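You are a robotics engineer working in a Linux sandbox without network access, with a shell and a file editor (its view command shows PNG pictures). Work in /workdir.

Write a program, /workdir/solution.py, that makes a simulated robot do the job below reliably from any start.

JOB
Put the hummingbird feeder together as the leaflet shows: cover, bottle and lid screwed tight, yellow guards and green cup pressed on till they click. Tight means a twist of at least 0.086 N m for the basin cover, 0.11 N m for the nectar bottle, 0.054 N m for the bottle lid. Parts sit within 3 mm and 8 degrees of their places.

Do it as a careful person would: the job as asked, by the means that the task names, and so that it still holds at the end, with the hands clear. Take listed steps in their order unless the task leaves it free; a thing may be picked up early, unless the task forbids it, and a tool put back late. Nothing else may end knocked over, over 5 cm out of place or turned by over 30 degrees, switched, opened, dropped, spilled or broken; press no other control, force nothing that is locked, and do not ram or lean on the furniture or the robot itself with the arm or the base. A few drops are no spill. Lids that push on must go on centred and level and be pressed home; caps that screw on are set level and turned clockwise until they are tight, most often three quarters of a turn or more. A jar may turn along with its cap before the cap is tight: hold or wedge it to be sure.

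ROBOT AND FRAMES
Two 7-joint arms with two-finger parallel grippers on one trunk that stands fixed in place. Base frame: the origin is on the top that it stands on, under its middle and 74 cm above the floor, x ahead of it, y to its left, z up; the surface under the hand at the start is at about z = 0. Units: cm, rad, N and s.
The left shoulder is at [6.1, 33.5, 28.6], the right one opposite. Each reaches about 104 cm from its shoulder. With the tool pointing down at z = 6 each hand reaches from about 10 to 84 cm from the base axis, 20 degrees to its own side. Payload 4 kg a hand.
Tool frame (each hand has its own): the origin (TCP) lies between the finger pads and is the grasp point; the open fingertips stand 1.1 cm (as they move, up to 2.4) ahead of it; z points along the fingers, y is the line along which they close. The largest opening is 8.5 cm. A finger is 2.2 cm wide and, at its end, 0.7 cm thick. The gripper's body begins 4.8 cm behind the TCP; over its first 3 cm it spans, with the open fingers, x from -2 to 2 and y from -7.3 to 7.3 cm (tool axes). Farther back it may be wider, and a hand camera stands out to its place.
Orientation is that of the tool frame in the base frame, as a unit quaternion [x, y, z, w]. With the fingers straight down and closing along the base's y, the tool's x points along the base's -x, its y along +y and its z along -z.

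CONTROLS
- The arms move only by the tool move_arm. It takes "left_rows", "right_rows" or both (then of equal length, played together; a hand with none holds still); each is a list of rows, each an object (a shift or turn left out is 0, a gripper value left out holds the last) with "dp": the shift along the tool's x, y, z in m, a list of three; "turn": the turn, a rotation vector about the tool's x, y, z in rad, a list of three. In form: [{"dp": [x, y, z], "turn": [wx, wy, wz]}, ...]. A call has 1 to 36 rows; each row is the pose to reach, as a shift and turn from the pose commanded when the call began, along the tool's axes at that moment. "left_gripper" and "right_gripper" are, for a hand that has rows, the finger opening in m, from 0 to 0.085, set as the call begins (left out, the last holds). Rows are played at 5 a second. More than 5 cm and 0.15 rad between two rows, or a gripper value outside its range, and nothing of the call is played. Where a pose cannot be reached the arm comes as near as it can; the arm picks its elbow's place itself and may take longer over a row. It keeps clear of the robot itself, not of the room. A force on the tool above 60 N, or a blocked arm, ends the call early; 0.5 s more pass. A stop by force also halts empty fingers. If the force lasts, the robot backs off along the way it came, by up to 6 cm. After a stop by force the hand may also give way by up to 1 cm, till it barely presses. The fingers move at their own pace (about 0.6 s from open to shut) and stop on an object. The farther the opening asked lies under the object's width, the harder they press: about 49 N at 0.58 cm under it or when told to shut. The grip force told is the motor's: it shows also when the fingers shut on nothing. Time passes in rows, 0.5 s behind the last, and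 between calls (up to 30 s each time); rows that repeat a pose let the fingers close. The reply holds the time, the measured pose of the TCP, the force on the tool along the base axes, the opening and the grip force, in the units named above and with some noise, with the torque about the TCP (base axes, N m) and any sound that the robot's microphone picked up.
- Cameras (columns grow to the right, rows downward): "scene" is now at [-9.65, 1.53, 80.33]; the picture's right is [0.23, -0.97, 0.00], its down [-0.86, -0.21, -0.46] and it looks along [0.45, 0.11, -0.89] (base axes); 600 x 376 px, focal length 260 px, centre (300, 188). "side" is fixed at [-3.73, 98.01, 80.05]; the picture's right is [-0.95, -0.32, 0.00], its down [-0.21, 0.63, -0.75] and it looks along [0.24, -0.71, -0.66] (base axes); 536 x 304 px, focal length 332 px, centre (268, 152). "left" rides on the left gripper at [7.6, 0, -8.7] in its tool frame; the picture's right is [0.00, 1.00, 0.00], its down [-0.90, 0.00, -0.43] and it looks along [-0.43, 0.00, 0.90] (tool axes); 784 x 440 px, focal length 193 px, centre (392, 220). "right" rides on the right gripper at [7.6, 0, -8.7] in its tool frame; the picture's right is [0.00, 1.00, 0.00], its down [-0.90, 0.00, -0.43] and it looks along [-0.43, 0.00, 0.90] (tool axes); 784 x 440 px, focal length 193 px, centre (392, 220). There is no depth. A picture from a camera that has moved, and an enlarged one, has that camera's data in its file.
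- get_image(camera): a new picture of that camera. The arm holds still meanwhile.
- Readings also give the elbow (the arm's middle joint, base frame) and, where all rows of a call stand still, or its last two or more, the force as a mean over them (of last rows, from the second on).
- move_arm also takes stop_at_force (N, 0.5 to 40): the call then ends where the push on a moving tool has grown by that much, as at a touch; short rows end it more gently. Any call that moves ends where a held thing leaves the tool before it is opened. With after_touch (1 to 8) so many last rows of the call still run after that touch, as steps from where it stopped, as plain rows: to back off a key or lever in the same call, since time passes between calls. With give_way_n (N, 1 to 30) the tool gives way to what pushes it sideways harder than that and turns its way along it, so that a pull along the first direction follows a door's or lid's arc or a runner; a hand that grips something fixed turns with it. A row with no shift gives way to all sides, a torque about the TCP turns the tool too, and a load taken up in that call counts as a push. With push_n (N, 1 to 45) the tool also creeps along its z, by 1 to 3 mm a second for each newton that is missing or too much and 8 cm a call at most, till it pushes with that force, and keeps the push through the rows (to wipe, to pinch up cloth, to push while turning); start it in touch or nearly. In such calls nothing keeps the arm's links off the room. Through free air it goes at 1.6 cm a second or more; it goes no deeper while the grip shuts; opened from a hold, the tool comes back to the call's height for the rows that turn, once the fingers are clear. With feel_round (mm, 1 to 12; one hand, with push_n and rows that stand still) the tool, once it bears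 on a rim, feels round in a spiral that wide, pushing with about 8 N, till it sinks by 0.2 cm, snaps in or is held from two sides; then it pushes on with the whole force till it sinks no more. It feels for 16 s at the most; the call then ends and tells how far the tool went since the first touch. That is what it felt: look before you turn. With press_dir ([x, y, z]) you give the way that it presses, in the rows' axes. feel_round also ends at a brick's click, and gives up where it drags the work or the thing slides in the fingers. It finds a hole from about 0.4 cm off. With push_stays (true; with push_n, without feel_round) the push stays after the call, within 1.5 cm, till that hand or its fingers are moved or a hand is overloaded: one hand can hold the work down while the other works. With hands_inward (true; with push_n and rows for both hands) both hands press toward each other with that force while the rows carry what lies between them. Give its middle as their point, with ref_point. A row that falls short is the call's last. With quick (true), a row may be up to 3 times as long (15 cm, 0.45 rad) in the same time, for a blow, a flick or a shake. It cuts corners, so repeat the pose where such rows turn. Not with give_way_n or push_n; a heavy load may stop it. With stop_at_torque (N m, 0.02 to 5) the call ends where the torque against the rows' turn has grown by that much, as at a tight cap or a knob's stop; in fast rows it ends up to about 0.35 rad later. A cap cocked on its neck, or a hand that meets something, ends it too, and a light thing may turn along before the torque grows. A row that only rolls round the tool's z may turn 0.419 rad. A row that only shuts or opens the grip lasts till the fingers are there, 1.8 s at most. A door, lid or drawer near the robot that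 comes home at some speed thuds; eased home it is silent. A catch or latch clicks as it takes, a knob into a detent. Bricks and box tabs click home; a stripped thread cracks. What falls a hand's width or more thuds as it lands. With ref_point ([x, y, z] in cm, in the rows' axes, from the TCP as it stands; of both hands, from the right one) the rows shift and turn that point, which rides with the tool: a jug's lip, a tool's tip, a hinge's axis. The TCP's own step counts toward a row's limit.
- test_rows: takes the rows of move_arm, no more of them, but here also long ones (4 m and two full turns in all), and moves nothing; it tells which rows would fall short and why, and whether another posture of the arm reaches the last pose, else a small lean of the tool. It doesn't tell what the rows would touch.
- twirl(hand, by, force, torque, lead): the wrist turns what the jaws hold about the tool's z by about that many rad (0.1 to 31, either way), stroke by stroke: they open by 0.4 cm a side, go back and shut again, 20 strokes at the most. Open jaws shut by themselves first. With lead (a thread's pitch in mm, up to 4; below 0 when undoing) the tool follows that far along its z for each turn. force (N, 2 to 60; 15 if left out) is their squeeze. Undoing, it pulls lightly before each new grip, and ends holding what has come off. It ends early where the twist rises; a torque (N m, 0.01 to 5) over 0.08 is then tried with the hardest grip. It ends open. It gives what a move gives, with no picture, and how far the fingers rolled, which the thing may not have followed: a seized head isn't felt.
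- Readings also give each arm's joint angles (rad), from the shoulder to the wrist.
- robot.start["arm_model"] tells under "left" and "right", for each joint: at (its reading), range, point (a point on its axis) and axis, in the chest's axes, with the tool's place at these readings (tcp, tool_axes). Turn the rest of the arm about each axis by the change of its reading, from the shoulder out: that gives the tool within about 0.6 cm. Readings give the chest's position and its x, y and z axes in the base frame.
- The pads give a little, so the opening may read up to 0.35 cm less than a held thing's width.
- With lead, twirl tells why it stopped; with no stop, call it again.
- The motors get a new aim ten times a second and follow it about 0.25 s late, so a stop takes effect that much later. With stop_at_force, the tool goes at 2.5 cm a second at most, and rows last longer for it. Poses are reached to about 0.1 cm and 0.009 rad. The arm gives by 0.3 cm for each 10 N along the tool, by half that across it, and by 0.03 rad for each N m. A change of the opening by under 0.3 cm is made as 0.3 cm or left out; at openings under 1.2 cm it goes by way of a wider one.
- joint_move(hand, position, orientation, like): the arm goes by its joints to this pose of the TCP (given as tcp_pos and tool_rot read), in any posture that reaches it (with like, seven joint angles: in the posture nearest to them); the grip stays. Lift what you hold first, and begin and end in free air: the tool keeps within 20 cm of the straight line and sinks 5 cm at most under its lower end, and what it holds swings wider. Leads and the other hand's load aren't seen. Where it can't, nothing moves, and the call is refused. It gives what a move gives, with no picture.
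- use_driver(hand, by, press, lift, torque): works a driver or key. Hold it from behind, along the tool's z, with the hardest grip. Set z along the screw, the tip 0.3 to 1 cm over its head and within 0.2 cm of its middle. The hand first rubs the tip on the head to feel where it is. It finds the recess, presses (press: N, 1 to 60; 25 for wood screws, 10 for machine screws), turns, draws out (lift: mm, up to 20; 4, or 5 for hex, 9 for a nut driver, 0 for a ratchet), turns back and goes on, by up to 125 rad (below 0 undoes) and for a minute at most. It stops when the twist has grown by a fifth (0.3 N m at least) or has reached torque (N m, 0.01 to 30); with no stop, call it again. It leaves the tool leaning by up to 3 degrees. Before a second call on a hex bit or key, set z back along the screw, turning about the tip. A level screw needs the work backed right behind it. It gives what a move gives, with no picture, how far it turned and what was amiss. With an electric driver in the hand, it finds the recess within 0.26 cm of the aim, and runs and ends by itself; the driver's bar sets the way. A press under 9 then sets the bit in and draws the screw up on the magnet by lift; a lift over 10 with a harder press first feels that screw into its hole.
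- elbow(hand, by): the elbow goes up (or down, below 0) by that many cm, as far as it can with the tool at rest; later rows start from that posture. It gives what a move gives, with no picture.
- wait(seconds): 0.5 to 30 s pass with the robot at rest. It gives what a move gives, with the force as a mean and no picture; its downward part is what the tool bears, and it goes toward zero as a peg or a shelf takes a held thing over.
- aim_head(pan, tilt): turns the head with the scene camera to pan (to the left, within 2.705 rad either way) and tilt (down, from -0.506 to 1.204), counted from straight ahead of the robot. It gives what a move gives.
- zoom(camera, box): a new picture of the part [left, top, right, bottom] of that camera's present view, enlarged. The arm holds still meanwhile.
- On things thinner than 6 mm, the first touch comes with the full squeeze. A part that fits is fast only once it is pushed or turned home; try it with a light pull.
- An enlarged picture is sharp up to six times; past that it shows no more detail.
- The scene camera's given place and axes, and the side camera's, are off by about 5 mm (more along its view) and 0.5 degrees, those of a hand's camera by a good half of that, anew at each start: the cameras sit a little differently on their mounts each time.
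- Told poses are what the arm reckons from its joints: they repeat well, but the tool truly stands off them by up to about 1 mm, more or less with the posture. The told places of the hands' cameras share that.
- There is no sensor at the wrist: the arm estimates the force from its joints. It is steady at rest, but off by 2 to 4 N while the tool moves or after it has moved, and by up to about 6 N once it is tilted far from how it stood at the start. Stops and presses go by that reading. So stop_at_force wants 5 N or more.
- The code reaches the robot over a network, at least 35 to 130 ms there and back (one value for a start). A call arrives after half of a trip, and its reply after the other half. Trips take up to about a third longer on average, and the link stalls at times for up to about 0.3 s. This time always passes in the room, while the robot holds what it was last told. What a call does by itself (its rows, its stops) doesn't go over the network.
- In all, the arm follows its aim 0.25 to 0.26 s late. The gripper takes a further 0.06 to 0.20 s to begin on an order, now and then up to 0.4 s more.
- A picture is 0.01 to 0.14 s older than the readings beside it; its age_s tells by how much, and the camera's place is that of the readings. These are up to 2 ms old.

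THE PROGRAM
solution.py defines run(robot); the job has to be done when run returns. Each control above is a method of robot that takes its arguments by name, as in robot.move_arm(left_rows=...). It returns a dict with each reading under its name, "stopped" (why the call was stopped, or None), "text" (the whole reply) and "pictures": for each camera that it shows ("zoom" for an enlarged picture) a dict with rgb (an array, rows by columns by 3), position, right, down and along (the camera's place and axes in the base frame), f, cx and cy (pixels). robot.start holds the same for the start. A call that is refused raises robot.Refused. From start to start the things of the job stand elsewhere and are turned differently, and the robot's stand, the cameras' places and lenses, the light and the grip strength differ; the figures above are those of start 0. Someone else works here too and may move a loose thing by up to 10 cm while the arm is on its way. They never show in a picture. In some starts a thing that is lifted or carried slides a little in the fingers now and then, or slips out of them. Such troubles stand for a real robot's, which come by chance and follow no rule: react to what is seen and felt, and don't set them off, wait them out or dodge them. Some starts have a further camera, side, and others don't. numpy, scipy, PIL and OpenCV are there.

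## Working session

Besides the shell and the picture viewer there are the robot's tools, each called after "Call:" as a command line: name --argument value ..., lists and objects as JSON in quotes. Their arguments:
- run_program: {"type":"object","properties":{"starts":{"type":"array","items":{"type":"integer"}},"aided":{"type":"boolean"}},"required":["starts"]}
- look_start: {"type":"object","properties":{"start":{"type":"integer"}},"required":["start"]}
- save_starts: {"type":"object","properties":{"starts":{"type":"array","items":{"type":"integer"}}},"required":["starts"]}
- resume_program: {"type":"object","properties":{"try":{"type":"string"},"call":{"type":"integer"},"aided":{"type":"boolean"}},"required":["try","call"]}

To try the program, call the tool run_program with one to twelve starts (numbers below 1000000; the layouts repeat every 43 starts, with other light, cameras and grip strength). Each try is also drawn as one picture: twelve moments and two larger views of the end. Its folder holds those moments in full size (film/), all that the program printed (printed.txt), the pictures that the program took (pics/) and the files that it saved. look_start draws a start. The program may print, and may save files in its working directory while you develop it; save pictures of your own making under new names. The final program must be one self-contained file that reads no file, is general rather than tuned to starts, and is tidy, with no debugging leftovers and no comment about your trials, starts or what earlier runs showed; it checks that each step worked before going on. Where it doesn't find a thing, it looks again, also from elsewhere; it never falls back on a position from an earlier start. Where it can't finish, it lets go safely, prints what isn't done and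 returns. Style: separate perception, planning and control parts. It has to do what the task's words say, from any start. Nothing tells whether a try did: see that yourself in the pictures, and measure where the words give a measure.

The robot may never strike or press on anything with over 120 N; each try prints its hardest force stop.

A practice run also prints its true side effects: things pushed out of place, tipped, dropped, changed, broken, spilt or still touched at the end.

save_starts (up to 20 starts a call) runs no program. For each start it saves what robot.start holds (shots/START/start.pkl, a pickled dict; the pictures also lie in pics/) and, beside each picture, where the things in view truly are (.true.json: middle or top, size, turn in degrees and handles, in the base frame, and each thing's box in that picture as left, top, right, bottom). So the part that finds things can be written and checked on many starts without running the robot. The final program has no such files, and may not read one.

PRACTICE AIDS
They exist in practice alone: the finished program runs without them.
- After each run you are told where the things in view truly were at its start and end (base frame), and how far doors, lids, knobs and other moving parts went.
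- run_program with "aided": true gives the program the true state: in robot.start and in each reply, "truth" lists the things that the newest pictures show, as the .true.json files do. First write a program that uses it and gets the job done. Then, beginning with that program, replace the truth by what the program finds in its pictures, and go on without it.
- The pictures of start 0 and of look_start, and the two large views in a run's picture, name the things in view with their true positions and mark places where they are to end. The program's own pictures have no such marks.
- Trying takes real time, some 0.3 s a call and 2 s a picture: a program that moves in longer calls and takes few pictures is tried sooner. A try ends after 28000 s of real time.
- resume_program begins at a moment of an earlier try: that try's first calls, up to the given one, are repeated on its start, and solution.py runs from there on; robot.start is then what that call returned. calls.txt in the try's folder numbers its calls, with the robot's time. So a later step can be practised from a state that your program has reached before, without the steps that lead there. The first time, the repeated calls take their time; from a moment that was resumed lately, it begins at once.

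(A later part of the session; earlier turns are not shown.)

```bash
cd /workdir && wc -l src/*.py dev/*.py && cat src/10_geometry.py src/20_parts.py
```

```text
    90 src/10_geometry.py
   238 src/20_parts.py
   322 src/30_vision.py
   176 src/35_scene.py
    97 src/40_kin.py
   390 src/45_planner.py
   174 src/50_control.py
   212 src/55_handler.py
   216 src/60_job.py
    15 dev/_resume.py
    96 dev/bundle.py
    17 dev/e_body.py
    30 dev/e_kin.py
    17 dev/e_pos.py
     9 dev/e_seal.py
    16 dev/e_top.py
    15 dev/e_top2.py
     3 dev/ed.py
    29 dev/layouts.py
    89 dev/log.py
    37 dev/mkresume.py
    14 dev/montage.py
    17 dev/off.py
    16 dev/per.py
    21 dev/pic.py
    32 dev/replay.py
  1915 dev/sol.py
    20 dev/t_detect.py
    12 dev/t_leaf.py
    39 dev/t_plan.py
    81 dev/x_base.py
  4455 total
"""Assembles the hummingbird feeder in the order of its leaflet.

Units are cm, rad and N. A pose is a 4 x 4 matrix in the robot's base frame.
A part's own frame has its origin in the middle of its underside and z along its axis.
"""
from copy import copy
from dataclasses import dataclass

import cv2
import numpy as np
from scipy.spatial import ConvexHull
from scipy.spatial.transform import Rotation

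HANDS = ("left", "right")
UP = np.array([0.0, 0.0, 1.0])


# ======================================================================================
# Geometry
# ======================================================================================

def norm(v):
    return np.linalg.norm(v, axis=-1)


def unit(v):
    v = np.asarray(v, float)
    return v / np.maximum(norm(v)[..., None], 1e-12)


def wrap(angle, period=2 * np.pi):
    return (angle + period / 2) % period - period / 2


def heading(angle):
    return np.array([np.cos(angle), np.sin(angle), 0.0])


def azimuth(v):
    return np.arctan2(v[..., 1], v[..., 0])


def shift(x=0.0, y=0.0, z=0.0):
    pose = np.eye(4)
    pose[:3, 3] = x, y, z
    return pose


def turn(x=0.0, y=0.0, z=0.0):
    """A pure rotation, given as a rotation vector."""
    pose = np.eye(4)
    pose[:3, :3] = Rotation.from_rotvec([x, y, z]).as_matrix()
    return pose


def inverse(pose):
    return np.linalg.inv(pose)


def apply(pose, points):
    """Points moved by a pose, or by each of a stack of poses."""
    return points @ np.swapaxes(pose[..., :3, :3], -1, -2) + pose[..., None, :3, 3]


def rotation_vector(pose):
    return Rotation.from_matrix(pose[..., :3, :3]).as_rotvec()


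def tilt_of(pose):
    return np.arccos(np.clip(pose[2, 2], -1, 1))


def yaw_of(pose):
    return azimuth(pose[:3, 0])


def standing(place, yaw=0.0, z=0.0):
    return shift(place[0], place[1], z) @ turn(z=yaw)


def pointing_down(place, yaw, lean=0.0):
    """Tool pose with the camera's side toward yaw; a lean lays the wrist over toward that side."""
    return shift(*place) @ turn(z=yaw) @ turn(y=lean) @ turn(x=np.pi)


def segment_distance(points, a, b):
    along = np.clip((points - a) @ (b - a) / max((b - a) @ (b - a), 1e-9), 0, 1)
    return norm(points - a - along[..., None] * (b - a))


# ======================================================================================
# What the parts and the gripper look like
# ======================================================================================

def lathe(*profile, at=(0.0, 0.0, 0.0), sides=64):
    """Corner points of a convex solid of revolution with the given (radius, height) profile."""
    around = np.array([heading(a) for a in np.arange(sides) * 2 * np.pi / sides])
    return np.vstack([radius * around + height * UP for radius, height in profile]) + at


def box(xs, ys, zs):
    return np.array([(x, y, z) for x in xs for y in ys for z in zs], float)


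def repeated(piece, times):
    return [apply(turn(z=2 * np.pi * i / times), piece) for i in range(times)]


def hoop(inner, outer, bottom, top, sides=40):
    """A ring as convex segments."""
    return repeated(np.array([r * heading(a) + z * UP for r in (inner, outer) for z in (bottom, top)
                              for a in (0, 2 * np.pi / sides)]), sides)


@dataclass(eq=False)
class Kind:
    """A kind of part.

    layers: (tone, convex pieces) whose outlines show in that tone of a picture.
    solids: (inner radius, outer radius, bottom, top) of rings that enclose it.
    blob: its most telling spot: (height on the axis, radii that have the first layer's tone,
        radii that lack it).
    grip: (radius, height, width, lowest fingertip height) of the place where it is held upright.
    seat: the height of its underside in the finished feeder.
    period: the turn after which it looks the same, 0 if it is round.
    rests: the (tilt, height of the origin) in which it may lie on the table.
    details: further layers that show only from close by.
    """
    name: str
    layers: list
    solids: list
    blob: tuple
    grip: tuple = ()
    seat: float = 0.0
    period: float = 0.0
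    rests: tuple = ((0.0, 0.0),)
    count: int = 1
    details: tuple = ()

    @property
    def radius(self):
        return max(solid[1] for solid in self.solids)

    @property
    def height(self):
        return max(solid[3] for solid in self.solids)

    @property
    def pieces(self):
        return [piece for _, pieces in self.layers for piece in pieces]

    @property
    def hulls(self):
        """Convex pieces that enclose it."""
        return [piece for inner, outer, bottom, top in self.solids
                for piece in (hoop(inner, outer, bottom, top) if inner else [lathe((outer, bottom), (outer, top))])]

    @property
    def surface(self):
        """Points all over its outside."""
        return np.vstack([lathe(*[(outer, z) for z in np.linspace(bottom, top, 2 + int((top - bottom) / 3))],
                                sides=6 + int(2 * outer)) for _, outer, bottom, top in self.solids])


PORT_RADIUS, PORT_TIP, NECK_TIP, RIDGE_TOP = 4.4, 2.85, 2.9, 1.3
PORT = lathe((0.32, 1.2), (0.32, 2.68), (0.2, 2.82), at=(PORT_RADIUS, 0, 0), sides=16)

BASIN = Kind(
    "feeder basin",
    [("red", [lathe((4.2, 0), (5.6, 1.5), (5.6, 3.45)), lathe((6.2, 1.5), (6.2, 1.6))]),
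     ("gleam", hoop(5.28, 5.6, 3.45, 3.45))],
    [(0, 6.2, 0, 1.6), (5.25, 5.6, 0, 3.45)], (1.7, (0, 5), (7, 8)), grip=(5.44, 2.75, 0.35, 1.9))
RING = Kind(
    "perch ring",
    [("red", hoop(8.1, 8.7, 0, 1) + hoop(5.7, 6.16, 0, 1)),
     ("red", repeated(box((6.2, 8.1), (-0.33, 0.33), (0.3, 0.7)), 4))],
    [(8.1, 8.7, 0, 1), (5.7, 6.2, 0, 1)], (0.5, (8, 8.8), (9.6, 10.6)), grip=(8.38, 0.6, 0.7, 0.15),
    seat=1.6, period=np.pi / 2)
COVER = Kind(
    "basin cover",
    [("red", [lathe((6.15, 0), (6.15, 1.05), (6.05, 1.15))]), ("dark", [lathe((0.87, NECK_TIP))]),
     ("shade", repeated(PORT, 4))],
    [(0, 6.15, 0, 1.2), (0, 1.3, 0, NECK_TIP)], (0.7, (1.5, 5.5), (6.8, 7.8)), grip=(0, 2.2, 2.6, 1.45),
    seat=2.58, period=np.pi / 2)
FLOWER = Kind(
    "port flower",
    [("white", [lathe((1.1, 0.75))] + repeated(lathe((0.52, 0.75), at=(0.96, 0, 0), sides=20), 6))],
    [(0, 1.5, 0, 0.8)], (0.7, (0.5, 1.2), (1.9, 2.5)), grip=(0, 0.45, 2.72, 0.1),
    seat=3.8, period=np.pi / 3, count=4, details=(("dark", [lathe((0.375, 0.78), sides=24)]),))
GUARD = Kind(
    "bee guard",
    [("yellow", [lathe((0.745, 0), (0.745, 1.08), (0.7, 1.17), (0.53, 1.35), (0.15, 1.4), sides=32)])],
    [(0, 0.75, 0, 1.4)], (0.7, (0, 0.55), (1.3, 1.9)), grip=(0, 0.6, 1.48, 0.25), seat=4.6, count=4)
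SEAL = Kind(
    "seal ring",
    [("dark", hoop(1.365, 2, 0, 0.39, sides=32))],
    [(0, 2, 0, 0.4)], (0.2, (1.35, 2), (2.3, 2.7)), grip=(0, 0.2, 3.1, -0.4),
    seat=3.8, rests=((0.0, RIDGE_TOP), (0.0, 0.0)))
BLOCK = Kind(
    "drying block",
    [("wood", [box((-3, 3), (-2.5, 2.5), (0, 0.5)), box((-0.5, 0.5), (-2.5, 2.5), (0.5, RIDGE_TOP))])],
    [(0, 3.9, 0, 0.5), (0, 1, 0, RIDGE_TOP)], (0.5, (0, 2.8), (4.3, 5.3)), period=np.pi)
BOTTLE = Kind(
    "nectar bottle",
    [("red", [lathe((1.97, 0), (1.97, 1.55))]), ("pale", [lathe((1.9, 1.55), (2.62, 3.4), (2.62, 12.5))])],
    [(0, 2, 0, 1.5), (0, 2.6, 1.5, 12.5)], (0.8, (0, 1.1), (3, 3.8)), grip=(0, 11.5, 5.12, 10.2),
    seat=4.2, rests=((np.pi / 2, 2.6), (0.0, 0.0)), details=(("bore", [lathe((1.3, 1.55))]),))
LID = Kind(
    "bottle lid",
    [("red", [lathe((3, 0), (3, 1.16), (2.8, 1.27)), lathe((0.375, 1.4), (0.375, 2.4), sides=16)])],
    [(0, 3, 0, 1.4), (0, 0.4, 0, 2.4)], (0.7, (0, 2.5), (3.7, 4.5)), grip=(0, 0.8, 5.93, 0.2), seat=15.8)
MOAT = Kind(
    "ant moat",
    [("green", [lathe((1.68, 0), (1.68, 1)), lathe((2.06, 1), (2.06, 1.3), (2.5, 3.6)),
                lathe((0.4, 3.6), (0.4, 4.7), (0.2, 6.5), sides=12)])],
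    [(0, 2.5, 0, 3.6), (0, 1, 0, 6.6)], (2.2, (0, 1.7), (3.6, 4.4)), grip=(0, 3.3, 4.97, 2.1),
    seat=17.2, rests=((np.radians(81), 1.88), (0.0, 0.0)))
HUB = lathe((6.16, 1.5), (6.16, 2.6))
RINGED_BASIN = Kind(
    "basin with ring",
    [("red", hoop(8.1, 8.7, RING.seat, RING.seat + 1) + [HUB, BASIN.pieces[0]]), BASIN.layers[1]],
    BASIN.solids, (2.6, (0, 5.5), (10, 11)))
KINDS = (COVER, RING, BASIN, LID, BOTTLE, MOAT, BLOCK, SEAL, FLOWER, GUARD)

# The leaflet's frame lies in the middle of its foot line, with x toward its prop.
LEAFLET_HALF_WIDTH, LEAFLET_DEPTH = 21.0, 19.3
LEAFLET_RISE = np.array([13.4, 0.0, 26.5])
LEAFLET_FOOT = box((0, LEAFLET_DEPTH), (-LEAFLET_HALF_WIDTH, LEAFLET_HALF_WIDTH), (0,))
LEAFLET_FACE = np.vstack([LEAFLET_FOOT[:2], LEAFLET_FOOT[:2] + LEAFLET_RISE])


@dataclass(eq=False)
class Thing:
    kind: Kind
    pose: np.ndarray
    score: float = 1.0

    @property
    def place(self):
        return self.pose[:3, 3]

    @property
    def middle(self):
        return self.place + self.pose[:3, 2] * self.kind.height / 2

    @property
    def upright(self):
        return tilt_of(self.pose) < 0.3

    @property
    def top(self):
        return apply(self.pose, self.kind.surface)[:, 2].max()

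    def move_to(self, pose):
        """Takes on a new pose, in that one of its equal-looking turns which is nearest to the old."""
        if self.upright and tilt_of(pose) < 0.3:
            change = wrap(yaw_of(pose) - yaw_of(self.pose))
            kept = wrap(change, self.kind.period) if self.kind.period else 0.0
            pose = pose @ turn(z=kept - change)
        self.pose = pose

    def distance(self, points):
        local = apply(inverse(self.pose), points)
        radius, height = norm(local[..., :2]), local[..., 2]
        gaps = []
        for inner, outer, bottom, top in self.kind.solids:
            across = np.maximum(radius - outer, inner - radius if inner else -np.inf)
            along = np.maximum(bottom - height, height - top)
            gaps.append(np.hypot(np.maximum(across, 0), np.maximum(along, 0))
                        + np.minimum(np.maximum(across, along), 0))
        return np.min(gaps, axis=0)

    def floor_distance(self, places):
        """The distance from its footprint, seen from above."""
        inset = self.pose[:3, 2] * min(self.kind.radius, self.kind.height / 2) * 0.6
        ends = self.place + inset, self.place + self.pose[:3, 2] * self.kind.height - inset
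        return segment_distance(places[..., :2], ends[0][:2], ends[1][:2]) - self.kind.radius


PAD_HALF_WIDTH = 1.1
FULL_OPENING = 8.5


def tip_reach(opening):
    """How far the fingertips stand ahead of the TCP; the fingers swing on 5.715 cm links."""
    return 2.44 - 5.715 + np.sqrt(5.715 ** 2 - (opening / 2 - 0.55) ** 2)


def pad_linings(opening):
    """The dark rubber on the two pads, in the tool frame."""
    tip = tip_reach(opening)
    edge = [(PAD_HALF_WIDTH - 0.5 + 0.5 * np.cos(a), tip - 0.5 + 0.5 * np.sin(a)) for a in np.linspace(0, np.pi / 2, 5)]
    return repeated(np.array([(side * x, opening / 2 + y, z) for x, z in edge + [(PAD_HALF_WIDTH, tip - 3.75)]
                              for side in (-1, 1) for y in (0.03, 0.17)]), 2)


def gripper_pieces(opening):
    """All of the gripper that its own camera sees, in the tool frame."""
    tip, half, across = tip_reach(opening), opening / 2, (-PAD_HALF_WIDTH, PAD_HALF_WIDTH)
    pad = box(across, (half, half + 0.76), (tip - 3.75, tip))
    back = box(across, (half + 0.7, half + 1.35), (tip - 3.9, tip - 0.6))
    links = np.vstack([box((-1.5, 1.5), (half, half + 3.4), (tip - 3.8, tip - 5)), box((-2, 2), (0.6, 7.2), (-9.3,))])
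    return repeated(pad, 2) + repeated(back, 2) + repeated(links, 2) + [box((-2, 2), (-3.2, 3.2), (-9.3, -4.9))]


def capsule_piece(a, b, radius):
    ball = lathe(*[(radius * np.cos(up), radius * np.sin(up)) for up in np.radians([-80, -40, 0, 40, 80])], sides=10)
    return np.vstack([ball + a, ball + b])


def finger_spheres(opening):
    """Rows of (x, y, z, radius) in the tool frame that cover the two fingers."""
    tip, half = tip_reach(opening), opening / 2
    one = [(x, half + 0.36, tip - 0.36, 0.36) for x in (-0.74, 0, 0.74)]
    one += [(x, half + 0.68, tip - back, 0.68) for x in (-0.45, 0.45) for back in (1.2, 2.3, 3.4)]
    return np.vstack([one, np.multiply(one, (1, -1, 1, 1))])


def hand_spheres(opening):
    """Rows of (x, y, z, radius) in the tool frame that cover the gripper's body, camera and wrist."""
    tip, half = tip_reach(opening), opening / 2
    one = [(0, half + 1.9, tip - 5.4, 1.5), (0, 4.2 + half / 2.6, tip - 7.6, 1.7), (0, 5.4, tip - 9.8, 1.8),
           (0, 1.8, -7.4, 2.6), (6, 3, -15.3, 2.6)]
    middle = [(0, 0, -11.8, 4.1), (8, 0, -10.1, 2.2), (5, 0, -12, 1.5), (-4.4, 0, -10.3, 2.3),
              (0, 0, -17, 4.8), (0, 0, -23, 4.8)]
    return np.vstack([one, np.multiply(one, (1, -1, 1, 1)), middle])
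```

```bash
cd /workdir && cat src/30_vision.py
```

```text
# ======================================================================================
# Perception: finding parts and fitting their outlines in single pictures
# ======================================================================================

def excess(a, b):
    return (a - b) / (a + b + 16)


# For each tone: how it follows from red, green and blue, and the step that counts as an edge.
TONES = {
    "red": (lambda r, g, b: excess(r, g), 0.14),
    "yellow": (lambda r, g, b: excess(np.minimum(r, g), b), 0.14),
    "green": (lambda r, g, b: excess(g, np.maximum(r, b)), 0.07),
    "wood": (lambda r, g, b: excess(r, b), 0.08),
    "white": (lambda r, g, b: np.log(np.minimum(g, b) + 30), 0.12),
    "dark": (lambda r, g, b: -np.log(r + 30), 0.2),
    "pale": (lambda r, g, b: np.log(b + 30), 0.03),
    "bore": (lambda r, g, b: excess(g + b, 2 * r), 0.012),
    "gleam": (lambda r, g, b: np.log(r + 30), 0.06),
    "shade": (lambda r, g, b: np.log(r + 30), 0.04),
}
# Outlines that only the light draws: their lack proves nothing. A shade may fall either way.
LIGHT_TONES = ("gleam", "shade")


class View:
    """A picture with its camera, and with the regions in which something is known to be in the way."""

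    def __init__(self, picture):
        self.rgb = cv2.GaussianBlur(np.float32(picture["rgb"]), (0, 0), 0.6)
        self.place = np.array(picture["position"], float)
        self.axes = np.column_stack([picture["right"], picture["down"], picture["along"]])
        self.focal = picture["f"]
        self.centre = np.array([picture["cx"], picture["cy"]]) - 0.5
        self.clear = np.ones(self.rgb.shape[:2], np.uint8)
        self.tones = {}

    def moved(self, pose):
        self.place, self.axes = pose[:3, :3] @ self.place + pose[:3, 3], pose[:3, :3] @ self.axes
        return self

    def without(self, things, margin=0.0):
        """The same view with some more things in the way."""
        other = copy(self)
        other.clear = self.clear.copy()
        for thing in things:
            other.hide(thing.kind.hulls, thing.pose, margin)
        return other

    def depth(self, points):
        return (points - self.place) @ self.axes[:, 2]

    def project(self, points):
        local = (points - self.place) @ self.axes
        return self.centre + self.focal * local[..., :2] / np.maximum(local[..., 2:], 1e-3)

    def pixel_size(self, point):
        return max(self.depth(point), 1.0) / self.focal

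    def sample(self, tone, pixels):
        if tone not in self.tones:
            self.tones[tone] = TONES[tone][0](*cv2.split(self.rgb))
        return self.read(self.tones[tone], pixels, cv2.INTER_LINEAR, cv2.BORDER_REPLICATE)

    def shows(self, pixels):
        return self.read(self.clear, pixels, cv2.INTER_NEAREST, cv2.BORDER_CONSTANT) > 0

    @staticmethod
    def read(image, pixels, interpolation, border):
        grid = np.float32(np.clip(pixels, -100, 1e4)).reshape(len(pixels), -1, 2)
        if not grid.size:
            return np.zeros(pixels.shape[:-1])
        return cv2.remap(image, grid, None, interpolation, borderMode=border).reshape(pixels.shape[:-1])

    def paint(self, mask, pieces, pose):
        """Fills the silhouettes of convex pieces into a mask and returns their corners in turn."""
        rims = []
        for piece in pieces:
            points = apply(pose, piece)
            points = points[self.depth(points) > 0.5]
            if len(points) > 2:
                pixels = np.float32(self.project(points))
                order = cv2.convexHull(pixels, returnPoints=False)[:, 0]
                corners = pixels[order]
                if np.abs(corners).max() > 2 * max(mask.shape):
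                    frame = np.float32([(-1, -1), (1, -1), (1, 1), (-1, 1)]) * max(mask.shape)
                    corners = cv2.intersectConvexConvex(corners, frame)[1]
                if corners is not None:
                    cv2.fillConvexPoly(mask, np.int32(np.round(corners * 8)), 1, shift=3)
                rims.append(points[order])
        return rims

    def hide(self, pieces, pose=np.eye(4), margin=0.0):
        """Marks the pieces as being in the way, with a margin in rad around them."""
        mask = np.zeros_like(self.clear)
        self.paint(mask, pieces, pose)
        self.clear[cv2.dilate(mask, np.ones((1 + 2 * int(margin * self.focal),) * 2)) > 0] = 0

    def outline(self, pieces, pose, alike=()):
        """Points in plain view on the joint silhouette of the pieces, their outward normals in the picture,
        and the number of points on all of it. It has no edge where it meets pieces that look alike."""
        mask = np.zeros_like(self.clear)
        self.paint(mask, alike, pose)
        rims = self.paint(mask, pieces, pose)
        if not rims:
            return np.zeros((0, 3)), np.zeros((0, 2)), 100
        starts, ends = np.vstack(rims), np.vstack([np.roll(rim, -1, 0) for rim in rims])
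        sides = self.project(ends) - self.project(starts)
        run = np.append(0, np.cumsum(norm(sides)))
        count = int(np.clip(run[-1], 12, 110 + 8 * len(pieces)))
        side, part = np.divmod(np.interp((np.arange(count) + 0.5) / count * run[-1], run, np.arange(len(run))), 1)
        side = np.minimum(side.astype(int), len(sides) - 1)
        points = starts[side] + part[:, None] * (ends - starts)[side]
        normals = unit(sides[side, ::-1] * [1, -1])
        pixels = self.project(points)
        outer = self.read(mask, pixels + 1.6 * normals, cv2.INTER_NEAREST, cv2.BORDER_CONSTANT) == 0
        seen = outer & self.shows(pixels + 3 * normals) & self.shows(pixels - 3 * normals)
        return points[seen], normals[seen], max(outer.sum(), 1)

    def share_seen(self, thing):
        points, _, size = self.outline(thing.kind.pieces, thing.pose)
        return len(points) / size

    def steps(self, tone, pixels, normals, gap):
        """How sharply the tone falls along the normals, in units of the step that counts as an edge."""
        fall = self.sample(tone, pixels - gap * normals) - self.sample(tone, pixels + gap * normals)
        return (np.abs(fall) if tone == "shade" else fall) / TONES[tone][1]

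    def edges(self, tone, points, normals, reach):
        """The offset in pixels to the best edge within reach of each point, and its strength."""
        offsets = np.linspace(-reach, reach, 25)
        spacing = offsets[1] - offsets[0]
        pixels = self.project(points)[:, None] + offsets[:, None] * normals[:, None]
        steps = self.steps(tone, pixels, normals[:, None], max(1.4, spacing)) * self.shows(pixels)
        best = np.argmax(steps * (1 - 0.6 * (offsets / reach) ** 2), axis=1)
        strength = steps[np.arange(len(best)), best]
        near = np.abs(offsets - offsets[best, None]) <= max(2.5, 1.5 * spacing)
        weights = np.maximum(steps - 0.5 * strength[:, None], 1e-6) * near
        return weights @ offsets / weights.sum(axis=1), strength


@dataclass
class Fit:
    """A fitted pose; for each layer, its tone, the number of points on its outline, the share
    of them in view and the share of those on an edge."""
    pose: np.ndarray
    tones: list
    sizes: np.ndarray
    seen: np.ndarray
    support: np.ndarray

    def score(self, enough):
        """How well the picture bears the fit out, if that share of an outline is enough to see."""
        scores, weights = self.support * np.minimum(1, self.seen / enough), np.minimum(self.sizes, 100)
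        telling = [tone not in LIGHT_TONES for tone in self.tones]
        return float(max(np.average(scores, weights=weights * chosen) for chosen in (telling, 1)))


def screens(view, layers, pose, pieces, tone):
    """The other pieces in front of which a layer shows no edge: those of its tone, and glass that hides it."""
    eye = apply(inverse(pose), view.place)[0]
    return [piece for other, others in layers if others is not pieces for piece in others
            if other == tone or (other, tone) == ("pale", "red") and eye[2] > piece[:, 2].min()]


def fit_outline(view, layers, pose, frame, spread, reach):
    """Moves a model until its outlines lie on the picture's edges.

    spread: how far it is expected to be off, along and about the frame's axes; 0 holds it fast.
    reach: how far from the outline an edge is sought at first.
    """
    free = np.flatnonzero(spread)
    prior = np.diag(1 / np.asarray(spread, float)[free] ** 2)
    pixel = view.pixel_size(frame[:3, 3])
    fine = max(2.5, 0.13 / pixel)
    nudges = [frame @ shift(*d[:3]) @ turn(*d[3:]) @ inverse(frame) for d in 1e-3 * np.eye(6)[free]]
    change, result = np.zeros(6), pose
    for span in [*np.geomspace(max(reach / pixel, fine), fine, 4), fine]:
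        slopes, misses, weights, sizes, seen, support = [], [], [], [], [], []
        for tone, pieces in layers:
            points, normals, size = view.outline(pieces, result, screens(view, layers, result, pieces, tone))
            sizes.append(size)
            seen.append(len(points) / size)
            if not len(points):
                support.append(0.0)
                continue
            offsets, strength = view.edges(tone, points, normals, span)
            support.append(np.mean((strength > 1) & (np.abs(offsets) < 0.65 * fine)))
            moves = [view.project(apply(nudge, points)) - view.project(points) for nudge in nudges]
            slopes.append(1e3 * np.einsum("kni,ni->nk", moves, normals))
            misses.append(offsets)
            weights.append(np.clip(strength - 0.5, 0, 1.5) * 12 / max(size, 40))
        if not slopes:
            break
        slopes, misses, weights = np.vstack(slopes), np.hstack(misses), np.hstack(weights)
        step = np.zeros(len(free))
        for scale in span * np.array([1.0, 0.5, 0.3, 0.25]):
            trust = weights / (1 + ((misses - slopes @ step) / scale) ** 2) ** 2 / (0.3 * span) ** 2
            step = np.linalg.solve(slopes.T * trust @ slopes + prior, slopes.T * trust @ misses - prior @ change[free])
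        change[free] += step
        result = frame @ shift(*change[:3]) @ turn(*change[3:]) @ inverse(frame) @ pose
    return Fit(result, [tone for tone, _ in layers], np.array(sizes), np.array(seen), np.array(support))


def outline_match(view, layers, pose, gap):
    """A quick, tolerant measure of how well the outlines lie on edges."""
    total = 0.0
    for tone, pieces in layers:
        points, normals, _ = view.outline(pieces, pose)
        if len(points):
            steps = view.steps(tone, view.project(points), normals, max(1.5, gap / view.pixel_size(points[0])))
            total += np.tanh(steps / 3).sum() / max(len(points), 10)
    return total


def spot_blobs(view, kind, height, middle, radius):
    """Likely places of a kind's blob on the level at that height, best first."""
    _, inner, outer = kind.blob
    tone = kind.layers[0][0]
    cell = float(np.clip(outer[0] / 10, 0.2, 0.4))
    cells = np.arange(-radius - outer[1], radius + outer[1], cell)
    level = np.stack([*np.meshgrid(cells + middle[0], cells + middle[1]), np.full((len(cells),) * 2, height)], -1)
    pixels = view.project(level)
    shown = np.float32(view.shows(pixels) & (view.depth(level) > 1))
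    values = np.float32(view.sample(tone, pixels)) * shown
    span = np.arange(-np.ceil(outer[1] / cell), np.ceil(outer[1] / cell) + 1) * cell
    distance = np.hypot(*np.meshgrid(span, span))
    means, valid = [], norm(level[..., :2] - middle[:2]) <= radius
    for low, high in (inner, outer):
        kernel = np.float32((distance >= low) & (distance <= high))
        share = cv2.filter2D(shown, -1, kernel / kernel.sum())
        means.append(cv2.filter2D(values, -1, kernel / kernel.sum()) / np.maximum(share, 0.05))
        valid &= share > 0.2
    response = np.float32((means[0] - means[1]) * valid)
    peaks = (response > 0.7 * TONES[tone][1]) & (response >= cv2.dilate(response, np.ones((9, 9))))
    return level[peaks][np.argsort(-response[peaks])]


def fit_resting(view, kind, pose, reach, rise=0.0):
    """Fits a part that rests on a level surface; its score tells how well the picture bears it out."""
    turns = 0.3 if kind.period or tilt_of(pose) > 0.3 else 0.0
    frame = shift(*Thing(kind, pose).middle)
    fit = fit_outline(view, kind.layers, pose, frame, (5, 5, rise, 0, 0, turns), reach)
    return Thing(kind, fit.pose, fit.score(0.5))


def fit_held(view, kind, tool, grasp, opening):
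    """Fits a part between the fingers; grasp is the tool's pose in the part's frame, as far as known."""
    layers, pose = kind.layers + list(kind.details), tool @ inverse(grasp)
    if kind is SEAL:
        squeeze = inverse(pose) @ tool @ np.diag([1, opening / (2 * kind.radius), 1, 1]) @ inverse(tool) @ pose
        layers = [(tone, [apply(squeeze, piece) for piece in pieces]) for tone, pieces in layers]
    size = max(kind.radius, kind.height / 2)
    spread = (0.3, 0.04, 0.06, 0.003 * size, 0.008 * size, 0.02 * bool(kind.period))
    fit = fit_outline(view, layers, pose, tool @ shift(z=tip_reach(opening) - 0.6), spread, 0.5)
    return Thing(kind, fit.pose, fit.score(0.25))


def fit_pads(view, tool, opening):
    """How far the fingers show off the tool's pose, in the tool frame; None if they don't show clearly."""
    pose = tool
    for reach in (0.8, 0.3):
        fit = fit_outline(view, [("dark", pad_linings(opening))], pose, tool, (0.5, 0.5, 0.5, 0, 0, 0), reach)
        pose = fit.pose
    return (inverse(tool) @ pose)[:3, 3] if fit.support[0] > 0.8 else None


def fit_any_turn(view, kind, spot, tilt, height):
    """Fits a resting part that has its blob near the spot and may be turned any way."""
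    lying = tilt > 0.3
    if kind.period and not lying:
        pose = standing(spot, 0, height)
        spot = fit_outline(view, kind.layers[:1], pose, pose, (5, 5, 0, 0, 0, 0), 0.8).pose[:3, 3]
    yaws = np.arange(0, 2 * np.pi, 0.2) if lying else np.arange(0, max(kind.period, 0.01), 0.07)
    poses = [standing(spot, yaw, height) @ shift(x=-kind.blob[0] * np.sin(tilt)) @ turn(y=tilt) for yaw in yaws]
    layers = kind.layers if lying else kind.layers[1:] or kind.layers
    matches = [outline_match(view, layers, pose, 0.5 if lying else 0.15) for pose in poses]
    fits = [fit_resting(view, kind, poses[i], 0.8 if lying or not kind.period else 0.35)
            for i in np.argsort(matches)[-3 if lying else -1:]]
    return max(fits, key=lambda thing: thing.score)


def detect(view, kind, middle, radius, allowed):
    """Parts of a kind that may rest within a circle, at spots that are allowed, best first."""
    found = []
    for tilt, height in kind.rests:
        spots = spot_blobs(view, kind, height + kind.blob[0] * np.cos(tilt), middle, radius)
        for spot in spots[allowed(spots)][:2 * kind.count + 2]:
            found.append(fit_any_turn(view, kind, spot, tilt, height))
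    return sorted(found, key=lambda thing: -thing.score)


def find_leaflet(view, reach):
    """The pose of the leaflet: a light, printed rectangle that leans back from the table."""
    along, margin = np.linspace(0.06, 0.94, 9), 0.035
    rim = [[(t, 0 + d) for t in along] + [(t, 1 - d) for t in along] + [(0 + d, t) for t in along]
           + [(1 - d, t) for t in along] for d in (margin, -margin)]
    sheet = [(u, v) for u in along for v in along]
    corner, across = LEAFLET_FACE[0], LEAFLET_FACE[1] - LEAFLET_FACE[0]
    inside, outside, sheet = (corner + np.array(uv) @ [across, LEAFLET_RISE] for uv in (*rim, sheet))
    cells = np.arange(-reach, reach, 1.5)
    places = np.stack([*np.meshgrid(cells, cells), np.zeros((len(cells),) * 2)], -1).reshape(-1, 3)
    places = places[(norm(places) < reach) & view.shows(view.project(places))]
    candidates = []
    for yaw in np.arange(0, 2 * np.pi, np.pi / 36):
        facing = places[unit(places - view.place)[:, :2] @ heading(yaw)[:2] > 0.1]
        if len(facing):
            pixels = [view.project(facing[:, None] + apply(turn(z=yaw), probe)) for probe in (inside, outside)]
            fall = np.tanh(4 * (view.sample("white", pixels[0]) - view.sample("white", pixels[1])))
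            match = (fall * view.shows(pixels[0]) * view.shows(pixels[1])).mean(axis=1)
            candidates += [(match[i], standing(facing[i], yaw)) for i in np.argsort(match)[-8:]]
    best, best_match = None, 0.3
    for match, pose in candidates:
        pixels = view.project(apply(pose, sheet))
        red = view.sample("red", pixels)
        if match > best_match and 0.03 < np.mean(red > np.median(red) + 0.15) < 0.4:
            best, best_match = pose, match
    if best is None:
        return None
    return fit_outline(view, [("white", [LEAFLET_FACE])], best, best, (2, 2, 0, 0, 0, 0.1), 1.5).pose
```

```bash
cd /workdir && cat src/35_scene.py src/40_kin.py
```

```text
# ======================================================================================
# Perception: what lies where on the table
# ======================================================================================

FAIR_SCORE, GOOD_SCORE, SURE_SCORE = 0.45, 0.62, 0.75


class Scene:
    """The things found so far. Those in mounted make up the feeder, basin first."""

    def __init__(self, shoulders):
        self.shoulders = shoulders
        self.things, self.mounted = [], []
        self.held = None
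        self.leaflet = None
        self.area = None

    def loose(self, kind):
        return [t for t in self.things if t.kind is kind and t not in self.mounted and t is not self.held]

    def fitted(self, kind):
        return [t for t in self.mounted if t.kind is kind]

    def missing(self):
        return [kind for kind in KINDS if sum(t.kind is kind for t in self.things) < kind.count]

    def obstacles(self):
        return [t for t in self.things if t is not self.held]

    def outline_area(self, *places):
        """Takes the hull of all that stands on the table as the area known to be table and free of walls."""
        points = [np.zeros(3), *self.shoulders, *places] + [apply(t.pose, t.kind.surface) for t in self.things]
        if self.leaflet is not None:
            points.append(apply(self.leaflet, LEAFLET_FOOT))
        self.area = ConvexHull(np.vstack(points)[:, :2]).equations

    def outside(self, points):
        """How far points lie outside the known area, seen from above."""
        if self.area is None:
            return np.zeros(points.shape[:-1])
        return (points[..., :2] @ self.area[:, :2].T + self.area[:, 2]).max(axis=-1)

    def leaflet_distance(self, points):
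        if self.leaflet is None:
            return np.full(points.shape[:-1], np.inf)
        x, y, z = np.moveaxis(apply(inverse(self.leaflet), points), -1, 0)
        slope = unit(LEAFLET_RISE)
        profile = np.max([z * slope[0] - x * slope[2], z - LEAFLET_RISE[2], x - LEAFLET_DEPTH], axis=0)
        beside = np.abs(y) - LEAFLET_HALF_WIDTH
        return np.hypot(np.maximum(profile, 0), np.maximum(beside, 0)) + np.minimum(np.maximum(profile, beside), 0)

    def hide_leaflet(self, view):
        if self.leaflet is not None:
            view.hide([np.vstack([LEAFLET_FACE, LEAFLET_FOOT])], self.leaflet, 0.015)

    def update(self, view, middle, radius, wanted=None):
        """Refits the loose things within a circle, and seeks those that are missing or have been moved;
        the wanted one even if little of its place shows. Returns the things that the view bears out."""
        view = view.without(self.mounted + [self.held] * bool(self.held), 0.015)
        borne_out, doubted = [], []
        for thing in [t for kind in KINDS for t in self.loose(kind) if norm((t.middle - middle)[:2]) < radius]:
            again = fit_resting(view, thing.kind, thing.pose, 0.6)
            if again.score > SURE_SCORE and all(t.kind is not thing.kind or t.floor_distance(again.middle) > 0
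                                                for t in borne_out):
                thing.pose = again.pose
                borne_out.append(thing)
            elif thing is wanted or view.share_seen(thing) > 0.8:
                doubted.append(thing)
        return borne_out + self.seek(view, middle, radius + 8, doubted)

    def seek(self, view, middle, radius, doubted, margin=0.0):
        """Seeks missing things, and doubted ones anew, within a circle and by a margin away from
        others of their kind. Returns those that it finds."""
        finds = []
        for kind in KINDS:
            if kind not in self.missing() and all(t.kind is not kind for t in doubted):
                continue
            for found in detect(view, kind, middle, radius, lambda spots: self.vacant(kind, spots, doubted, margin)):
                former = min((t for t in doubted if t.kind is kind), default=None,
                             key=lambda t: norm(t.middle - found.middle))
                near = former and norm(former.middle - found.middle) < 3
                if found.score < (GOOD_SCORE if near else SURE_SCORE):
                    continue
                if not self.vacant(kind, found.middle[None], doubted, margin)[0]:
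                    continue
                if near or former and kind not in self.missing():
                    doubted.remove(former)
                    former.move_to(found.pose)
                    finds.append(former)
                elif kind in self.missing():
                    self.things.append(found)
                    finds.append(found)
        return finds

    def vacant(self, kind, spots, doubted, margin):
        """Whether a part of the kind could lie at the spots, for all that is known of the rest."""
        free = (self.outside(spots) < 15) & (self.leaflet_distance(spots) > 0)
        for other in self.obstacles():
            if other not in doubted and {kind, other.kind} != {SEAL, BLOCK}:
                free &= other.floor_distance(spots) > margin * (other.kind is kind)
        if kind is SEAL:
            blocks = [norm((spots - block.place)[:, :2]) < 2.5 for block in self.loose(BLOCK)]
            free &= np.any(blocks, axis=0) == (spots[:, 2] > 1)
        return free

    @property
    def site(self):
        """The feeder's middle, on the table's level."""
        return self.mounted[0].place * (1, 1, 0)

    def add_to_feeder(self, thing):
        seat = min(self.seats(thing.kind), key=lambda place: norm(place - thing.place))
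        thing.pose = standing(seat, yaw_of(thing.pose), thing.kind.seat)
        self.mounted.append(thing)

    def ports(self):
        """The places of the four ports, on the table's level."""
        yaw = yaw_of(self.fitted(COVER)[0].pose)
        return [self.site + PORT_RADIUS * heading(yaw + i * np.pi / 2) for i in range(4)]

    def seats(self, kind):
        """The places on the feeder, on the table's level, that still lack a part of the kind."""
        places = self.ports() if kind.count > 1 else [self.site]
        return [p for p in places if all(norm((t.place - p)[:2]) > 1 for t in self.fitted(kind))]

    def feeder(self):
        """The parts put together so far, as one thing."""
        basin = self.mounted[0]
        if not self.fitted(COVER):
            return Thing(RINGED_BASIN if self.fitted(RING) else BASIN, basin.pose)
        pose = standing(self.site, yaw_of(self.fitted(COVER)[0].pose))
        rim, neck, ports = ([piece + COVER.seat * UP for piece in pieces] for _, pieces in COVER.layers)
        layers = [("red", rim + [HUB])] + ([] if self.fitted(BOTTLE) else [("dark", neck)])
        covered = {kind: [any(norm((t.place - place)[:2]) < 1 for t in self.fitted(kind)) for place in self.ports()]
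                   for kind in (FLOWER, GUARD)}
        pegs = [np.maximum(port, (-np.inf, -np.inf, GUARD.seat * flower))
                for port, flower, guard in zip(ports, covered[FLOWER], covered[GUARD]) if not guard]
        guards = repeated(GUARD.pieces[0] + (PORT_RADIUS, 0, GUARD.seat), 4)
        guards = [piece for piece, there in zip(guards, covered[GUARD]) if there]
        layers += [layer for layer in (("shade", pegs), ("yellow", guards)) if layer[1]]
        period = np.pi / 2 if len(self.fitted(FLOWER)) % 4 == len(guards) % 4 == 0 else 2 * np.pi
        return Thing(Kind("feeder", layers, COVER.solids, (3.2, (1.5, 5.5), (10, 11)), period=period), pose)

    def track_feeder(self, view, turned=False):
        """Refits the feeder, or seeks it if it has been moved or turned. Tells whether it was found."""
        feeder = self.feeder()
        found = None if turned else fit_resting(view, feeder.kind, feeder.pose, 0.5)
        if turned or found.score < GOOD_SCORE:
            others = [fit_any_turn(view, feeder.kind, feeder.place, 0, 0)]
            if others[0].score < GOOD_SCORE:
                others += detect(view, feeder.kind, feeder.place, 14, lambda spots: self.outside(spots) < 15)
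            found = max(others, key=lambda thing: thing.score)
        if found.score < FAIR_SCORE:
            return False
        before = feeder.pose
        feeder.move_to(found.pose)
        self.carry_feeder(feeder.pose @ inverse(before))
        return True

    def carry_feeder(self, motion):
        for thing in self.mounted:
            thing.pose = motion @ thing.pose

    def track_ring(self, view):
        """Refits the perch ring round the basin. Tells by how much it has turned, or None if it doesn't show."""
        ring = self.fitted(RING)[0]
        others = [t for t in self.mounted if t.kind not in (BASIN, RING, FLOWER, GUARD)]
        view = view.without(others + [Thing(BASIN, self.mounted[0].pose)], 0.004)
        found = fit_any_turn(view, RING, ring.place, 0, RING.seat)
        if found.score < 0.3:
            return None
        before = yaw_of(ring.pose)
        ring.move_to(found.pose)
        return wrap(yaw_of(ring.pose) - before)


# ======================================================================================
# Planning: arm kinematics
# ======================================================================================

LINK_RADIUS = 5.0


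def spin(axis, angles):
    """Rotation matrices about one axis for a vector of angles."""
    k = np.cross(np.eye(3), axis)
    return np.eye(3) + np.sin(angles)[:, None, None] * k + (1 - np.cos(angles))[:, None, None] * (k @ k)


class Kinematics:
    """Forward and inverse kinematics of one arm, for many postures at once."""

    def __init__(self, model, chest):
        self.limits = np.array(model["range"])
        self.axes, self.points = np.zeros((7, 3)), np.zeros((7, 3))
        undo = chest
        for i, reading in enumerate(model["at"]):
            self.axes[i] = unit(undo[:3, :3] @ model["axis"][i])
            self.points[i] = apply(undo, np.array([model["point"][i]]))[0]
            undo = shift(*self.points[i]) @ turn(*(-reading * self.axes[i])) @ shift(*-self.points[i]) @ undo
        tool = shift(*model["tcp"])
        tool[:3, :3] = Rotation.from_matrix(np.transpose(model["tool_axes"])).as_matrix()
        self.tool = undo @ tool
        self.signs = np.sign(self.axes.sum(axis=1))
        self.shoulder = np.append(self.points[0, :2], self.points[1, 2])
        self.upper, self.fore, self.hand = np.diff([*self.points[[1, 3, 5], 2], self.tool[2, 3]])

    def forward(self, q):
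        """Tool poses, and the points and axes of the joints, for postures q (n x 7)."""
        q = np.atleast_2d(q)
        rot, move = np.tile(np.eye(3), (len(q), 1, 1)), np.zeros((len(q), 3))
        points, axes = [], []
        for i in range(7):
            points.append(rot @ self.points[i] + move)
            axes.append(rot @ self.axes[i])
            rot = rot @ spin(self.axes[i], q[:, i])
            move = points[-1] - rot @ self.points[i]
        carried = np.tile(np.eye(4), (len(q), 1, 1))
        carried[:, :3, :3], carried[:, :3, 3] = rot, move
        return carried @ self.tool, np.stack(points, 1), np.stack(axes, 1)

    def seed(self, poses, swivel):
        """Closed-form postures of an arm without link offsets; swivel is the third joint."""
        y, z = np.eye(3)[1:]
        wrist = poses[:, :3, 3] - self.hand * poses[:, :3, 2] - self.shoulder
        cosine = (norm(wrist) ** 2 - self.upper ** 2 - self.fore ** 2) / (2 * self.upper * self.fore)
        q4 = np.arccos(np.clip(cosine, -0.95, 0.985))
        q3 = np.broadcast_to(swivel, q4.shape)
        out = self.fore * np.sin(q4)
        side = np.clip(out * np.sin(q3) / np.maximum(norm(wrist[:, :2]), 1e-6), -1, 1)
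        q1 = azimuth(wrist) - np.arcsin(side)
        q2 = (np.arctan2(norm(wrist[:, :2]) * np.sqrt(1 - side ** 2), wrist[:, 2])
              - np.arctan2(out * np.cos(q3), self.upper + self.fore * np.cos(q4)))
        forearm = spin(z, q1) @ spin(y, q2) @ spin(z, q3) @ spin(y, q4)
        rest = np.swapaxes(forearm, 1, 2) @ poses[:, :3, :3] @ self.tool[:3, :3].T
        q5 = azimuth(rest[:, :, 2])
        bend = np.where(np.abs(q5) > 0.6 * np.pi, -1, 1)
        q5 = np.where(bend < 0, wrap(q5 + np.pi), q5)
        q6 = bend * np.arccos(np.clip(rest[:, 2, 2], -1, 1))
        q7 = azimuth((np.swapaxes(spin(z, q5) @ spin(y, q6), 1, 2) @ rest)[:, :, 0])
        return wrap(np.stack([q1, q2, q3, q4, q5, q6, q7], 1) * self.signs)

    def refine(self, q, poses, rounds=5):
        """Postures near q that reach the poses with the third joint kept, and whether they do."""
        q = np.array(q, float)
        for left in range(rounds, -1, -1):
            tools, points, axes = self.forward(q)
            slew = rotation_vector(poses[:, :3, :3] @ np.swapaxes(tools[:, :3, :3], 1, 2))
            error = np.hstack([poses[:, :3, 3] - tools[:, :3, 3], 30 * slew])
            if not left:
                return q, norm(error) < 0.15
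            jac = np.concatenate([np.cross(axes, tools[:, None, :3, 3] - points), 30 * axes], 2)
            jac[:, 2] = 0
            step = jac @ np.linalg.solve(np.swapaxes(jac, 1, 2) @ jac + 0.3 * np.eye(6), error[..., None])
            q += np.clip(step[..., 0], -0.3, 0.3)

    def capsules(self, q):
        """(End, end, radius) of the arm's base, upper arm, forearm, wrist and hand."""
        tool, joints, _ = self.forward(q)
        palm = tool[0, :3, 3] - 8 * tool[0, :3, 2]
        chain = [self.shoulder * (1, 1, 0), self.shoulder, joints[0, 3], joints[0, 5], palm]
        return [(a, b, LINK_RADIUS) for a, b in zip(chain, chain[1:])] + [(palm, palm, 10.0)]

    def roll_room(self, q, way):
        """How far the last joint can roll the tool about its z, forward (1) or back (-1)."""
        way = way * self.signs[6] * np.sign(self.tool[2, 2])
        return self.limits[6, 1] - 0.2 - way * np.asarray(q)[..., 6]

    def slack(self, q):
        """How far the postures are from the nearest joint limit."""
        return np.minimum(q - self.limits[:, 0], self.limits[:, 1] - q).min(axis=-1)
```

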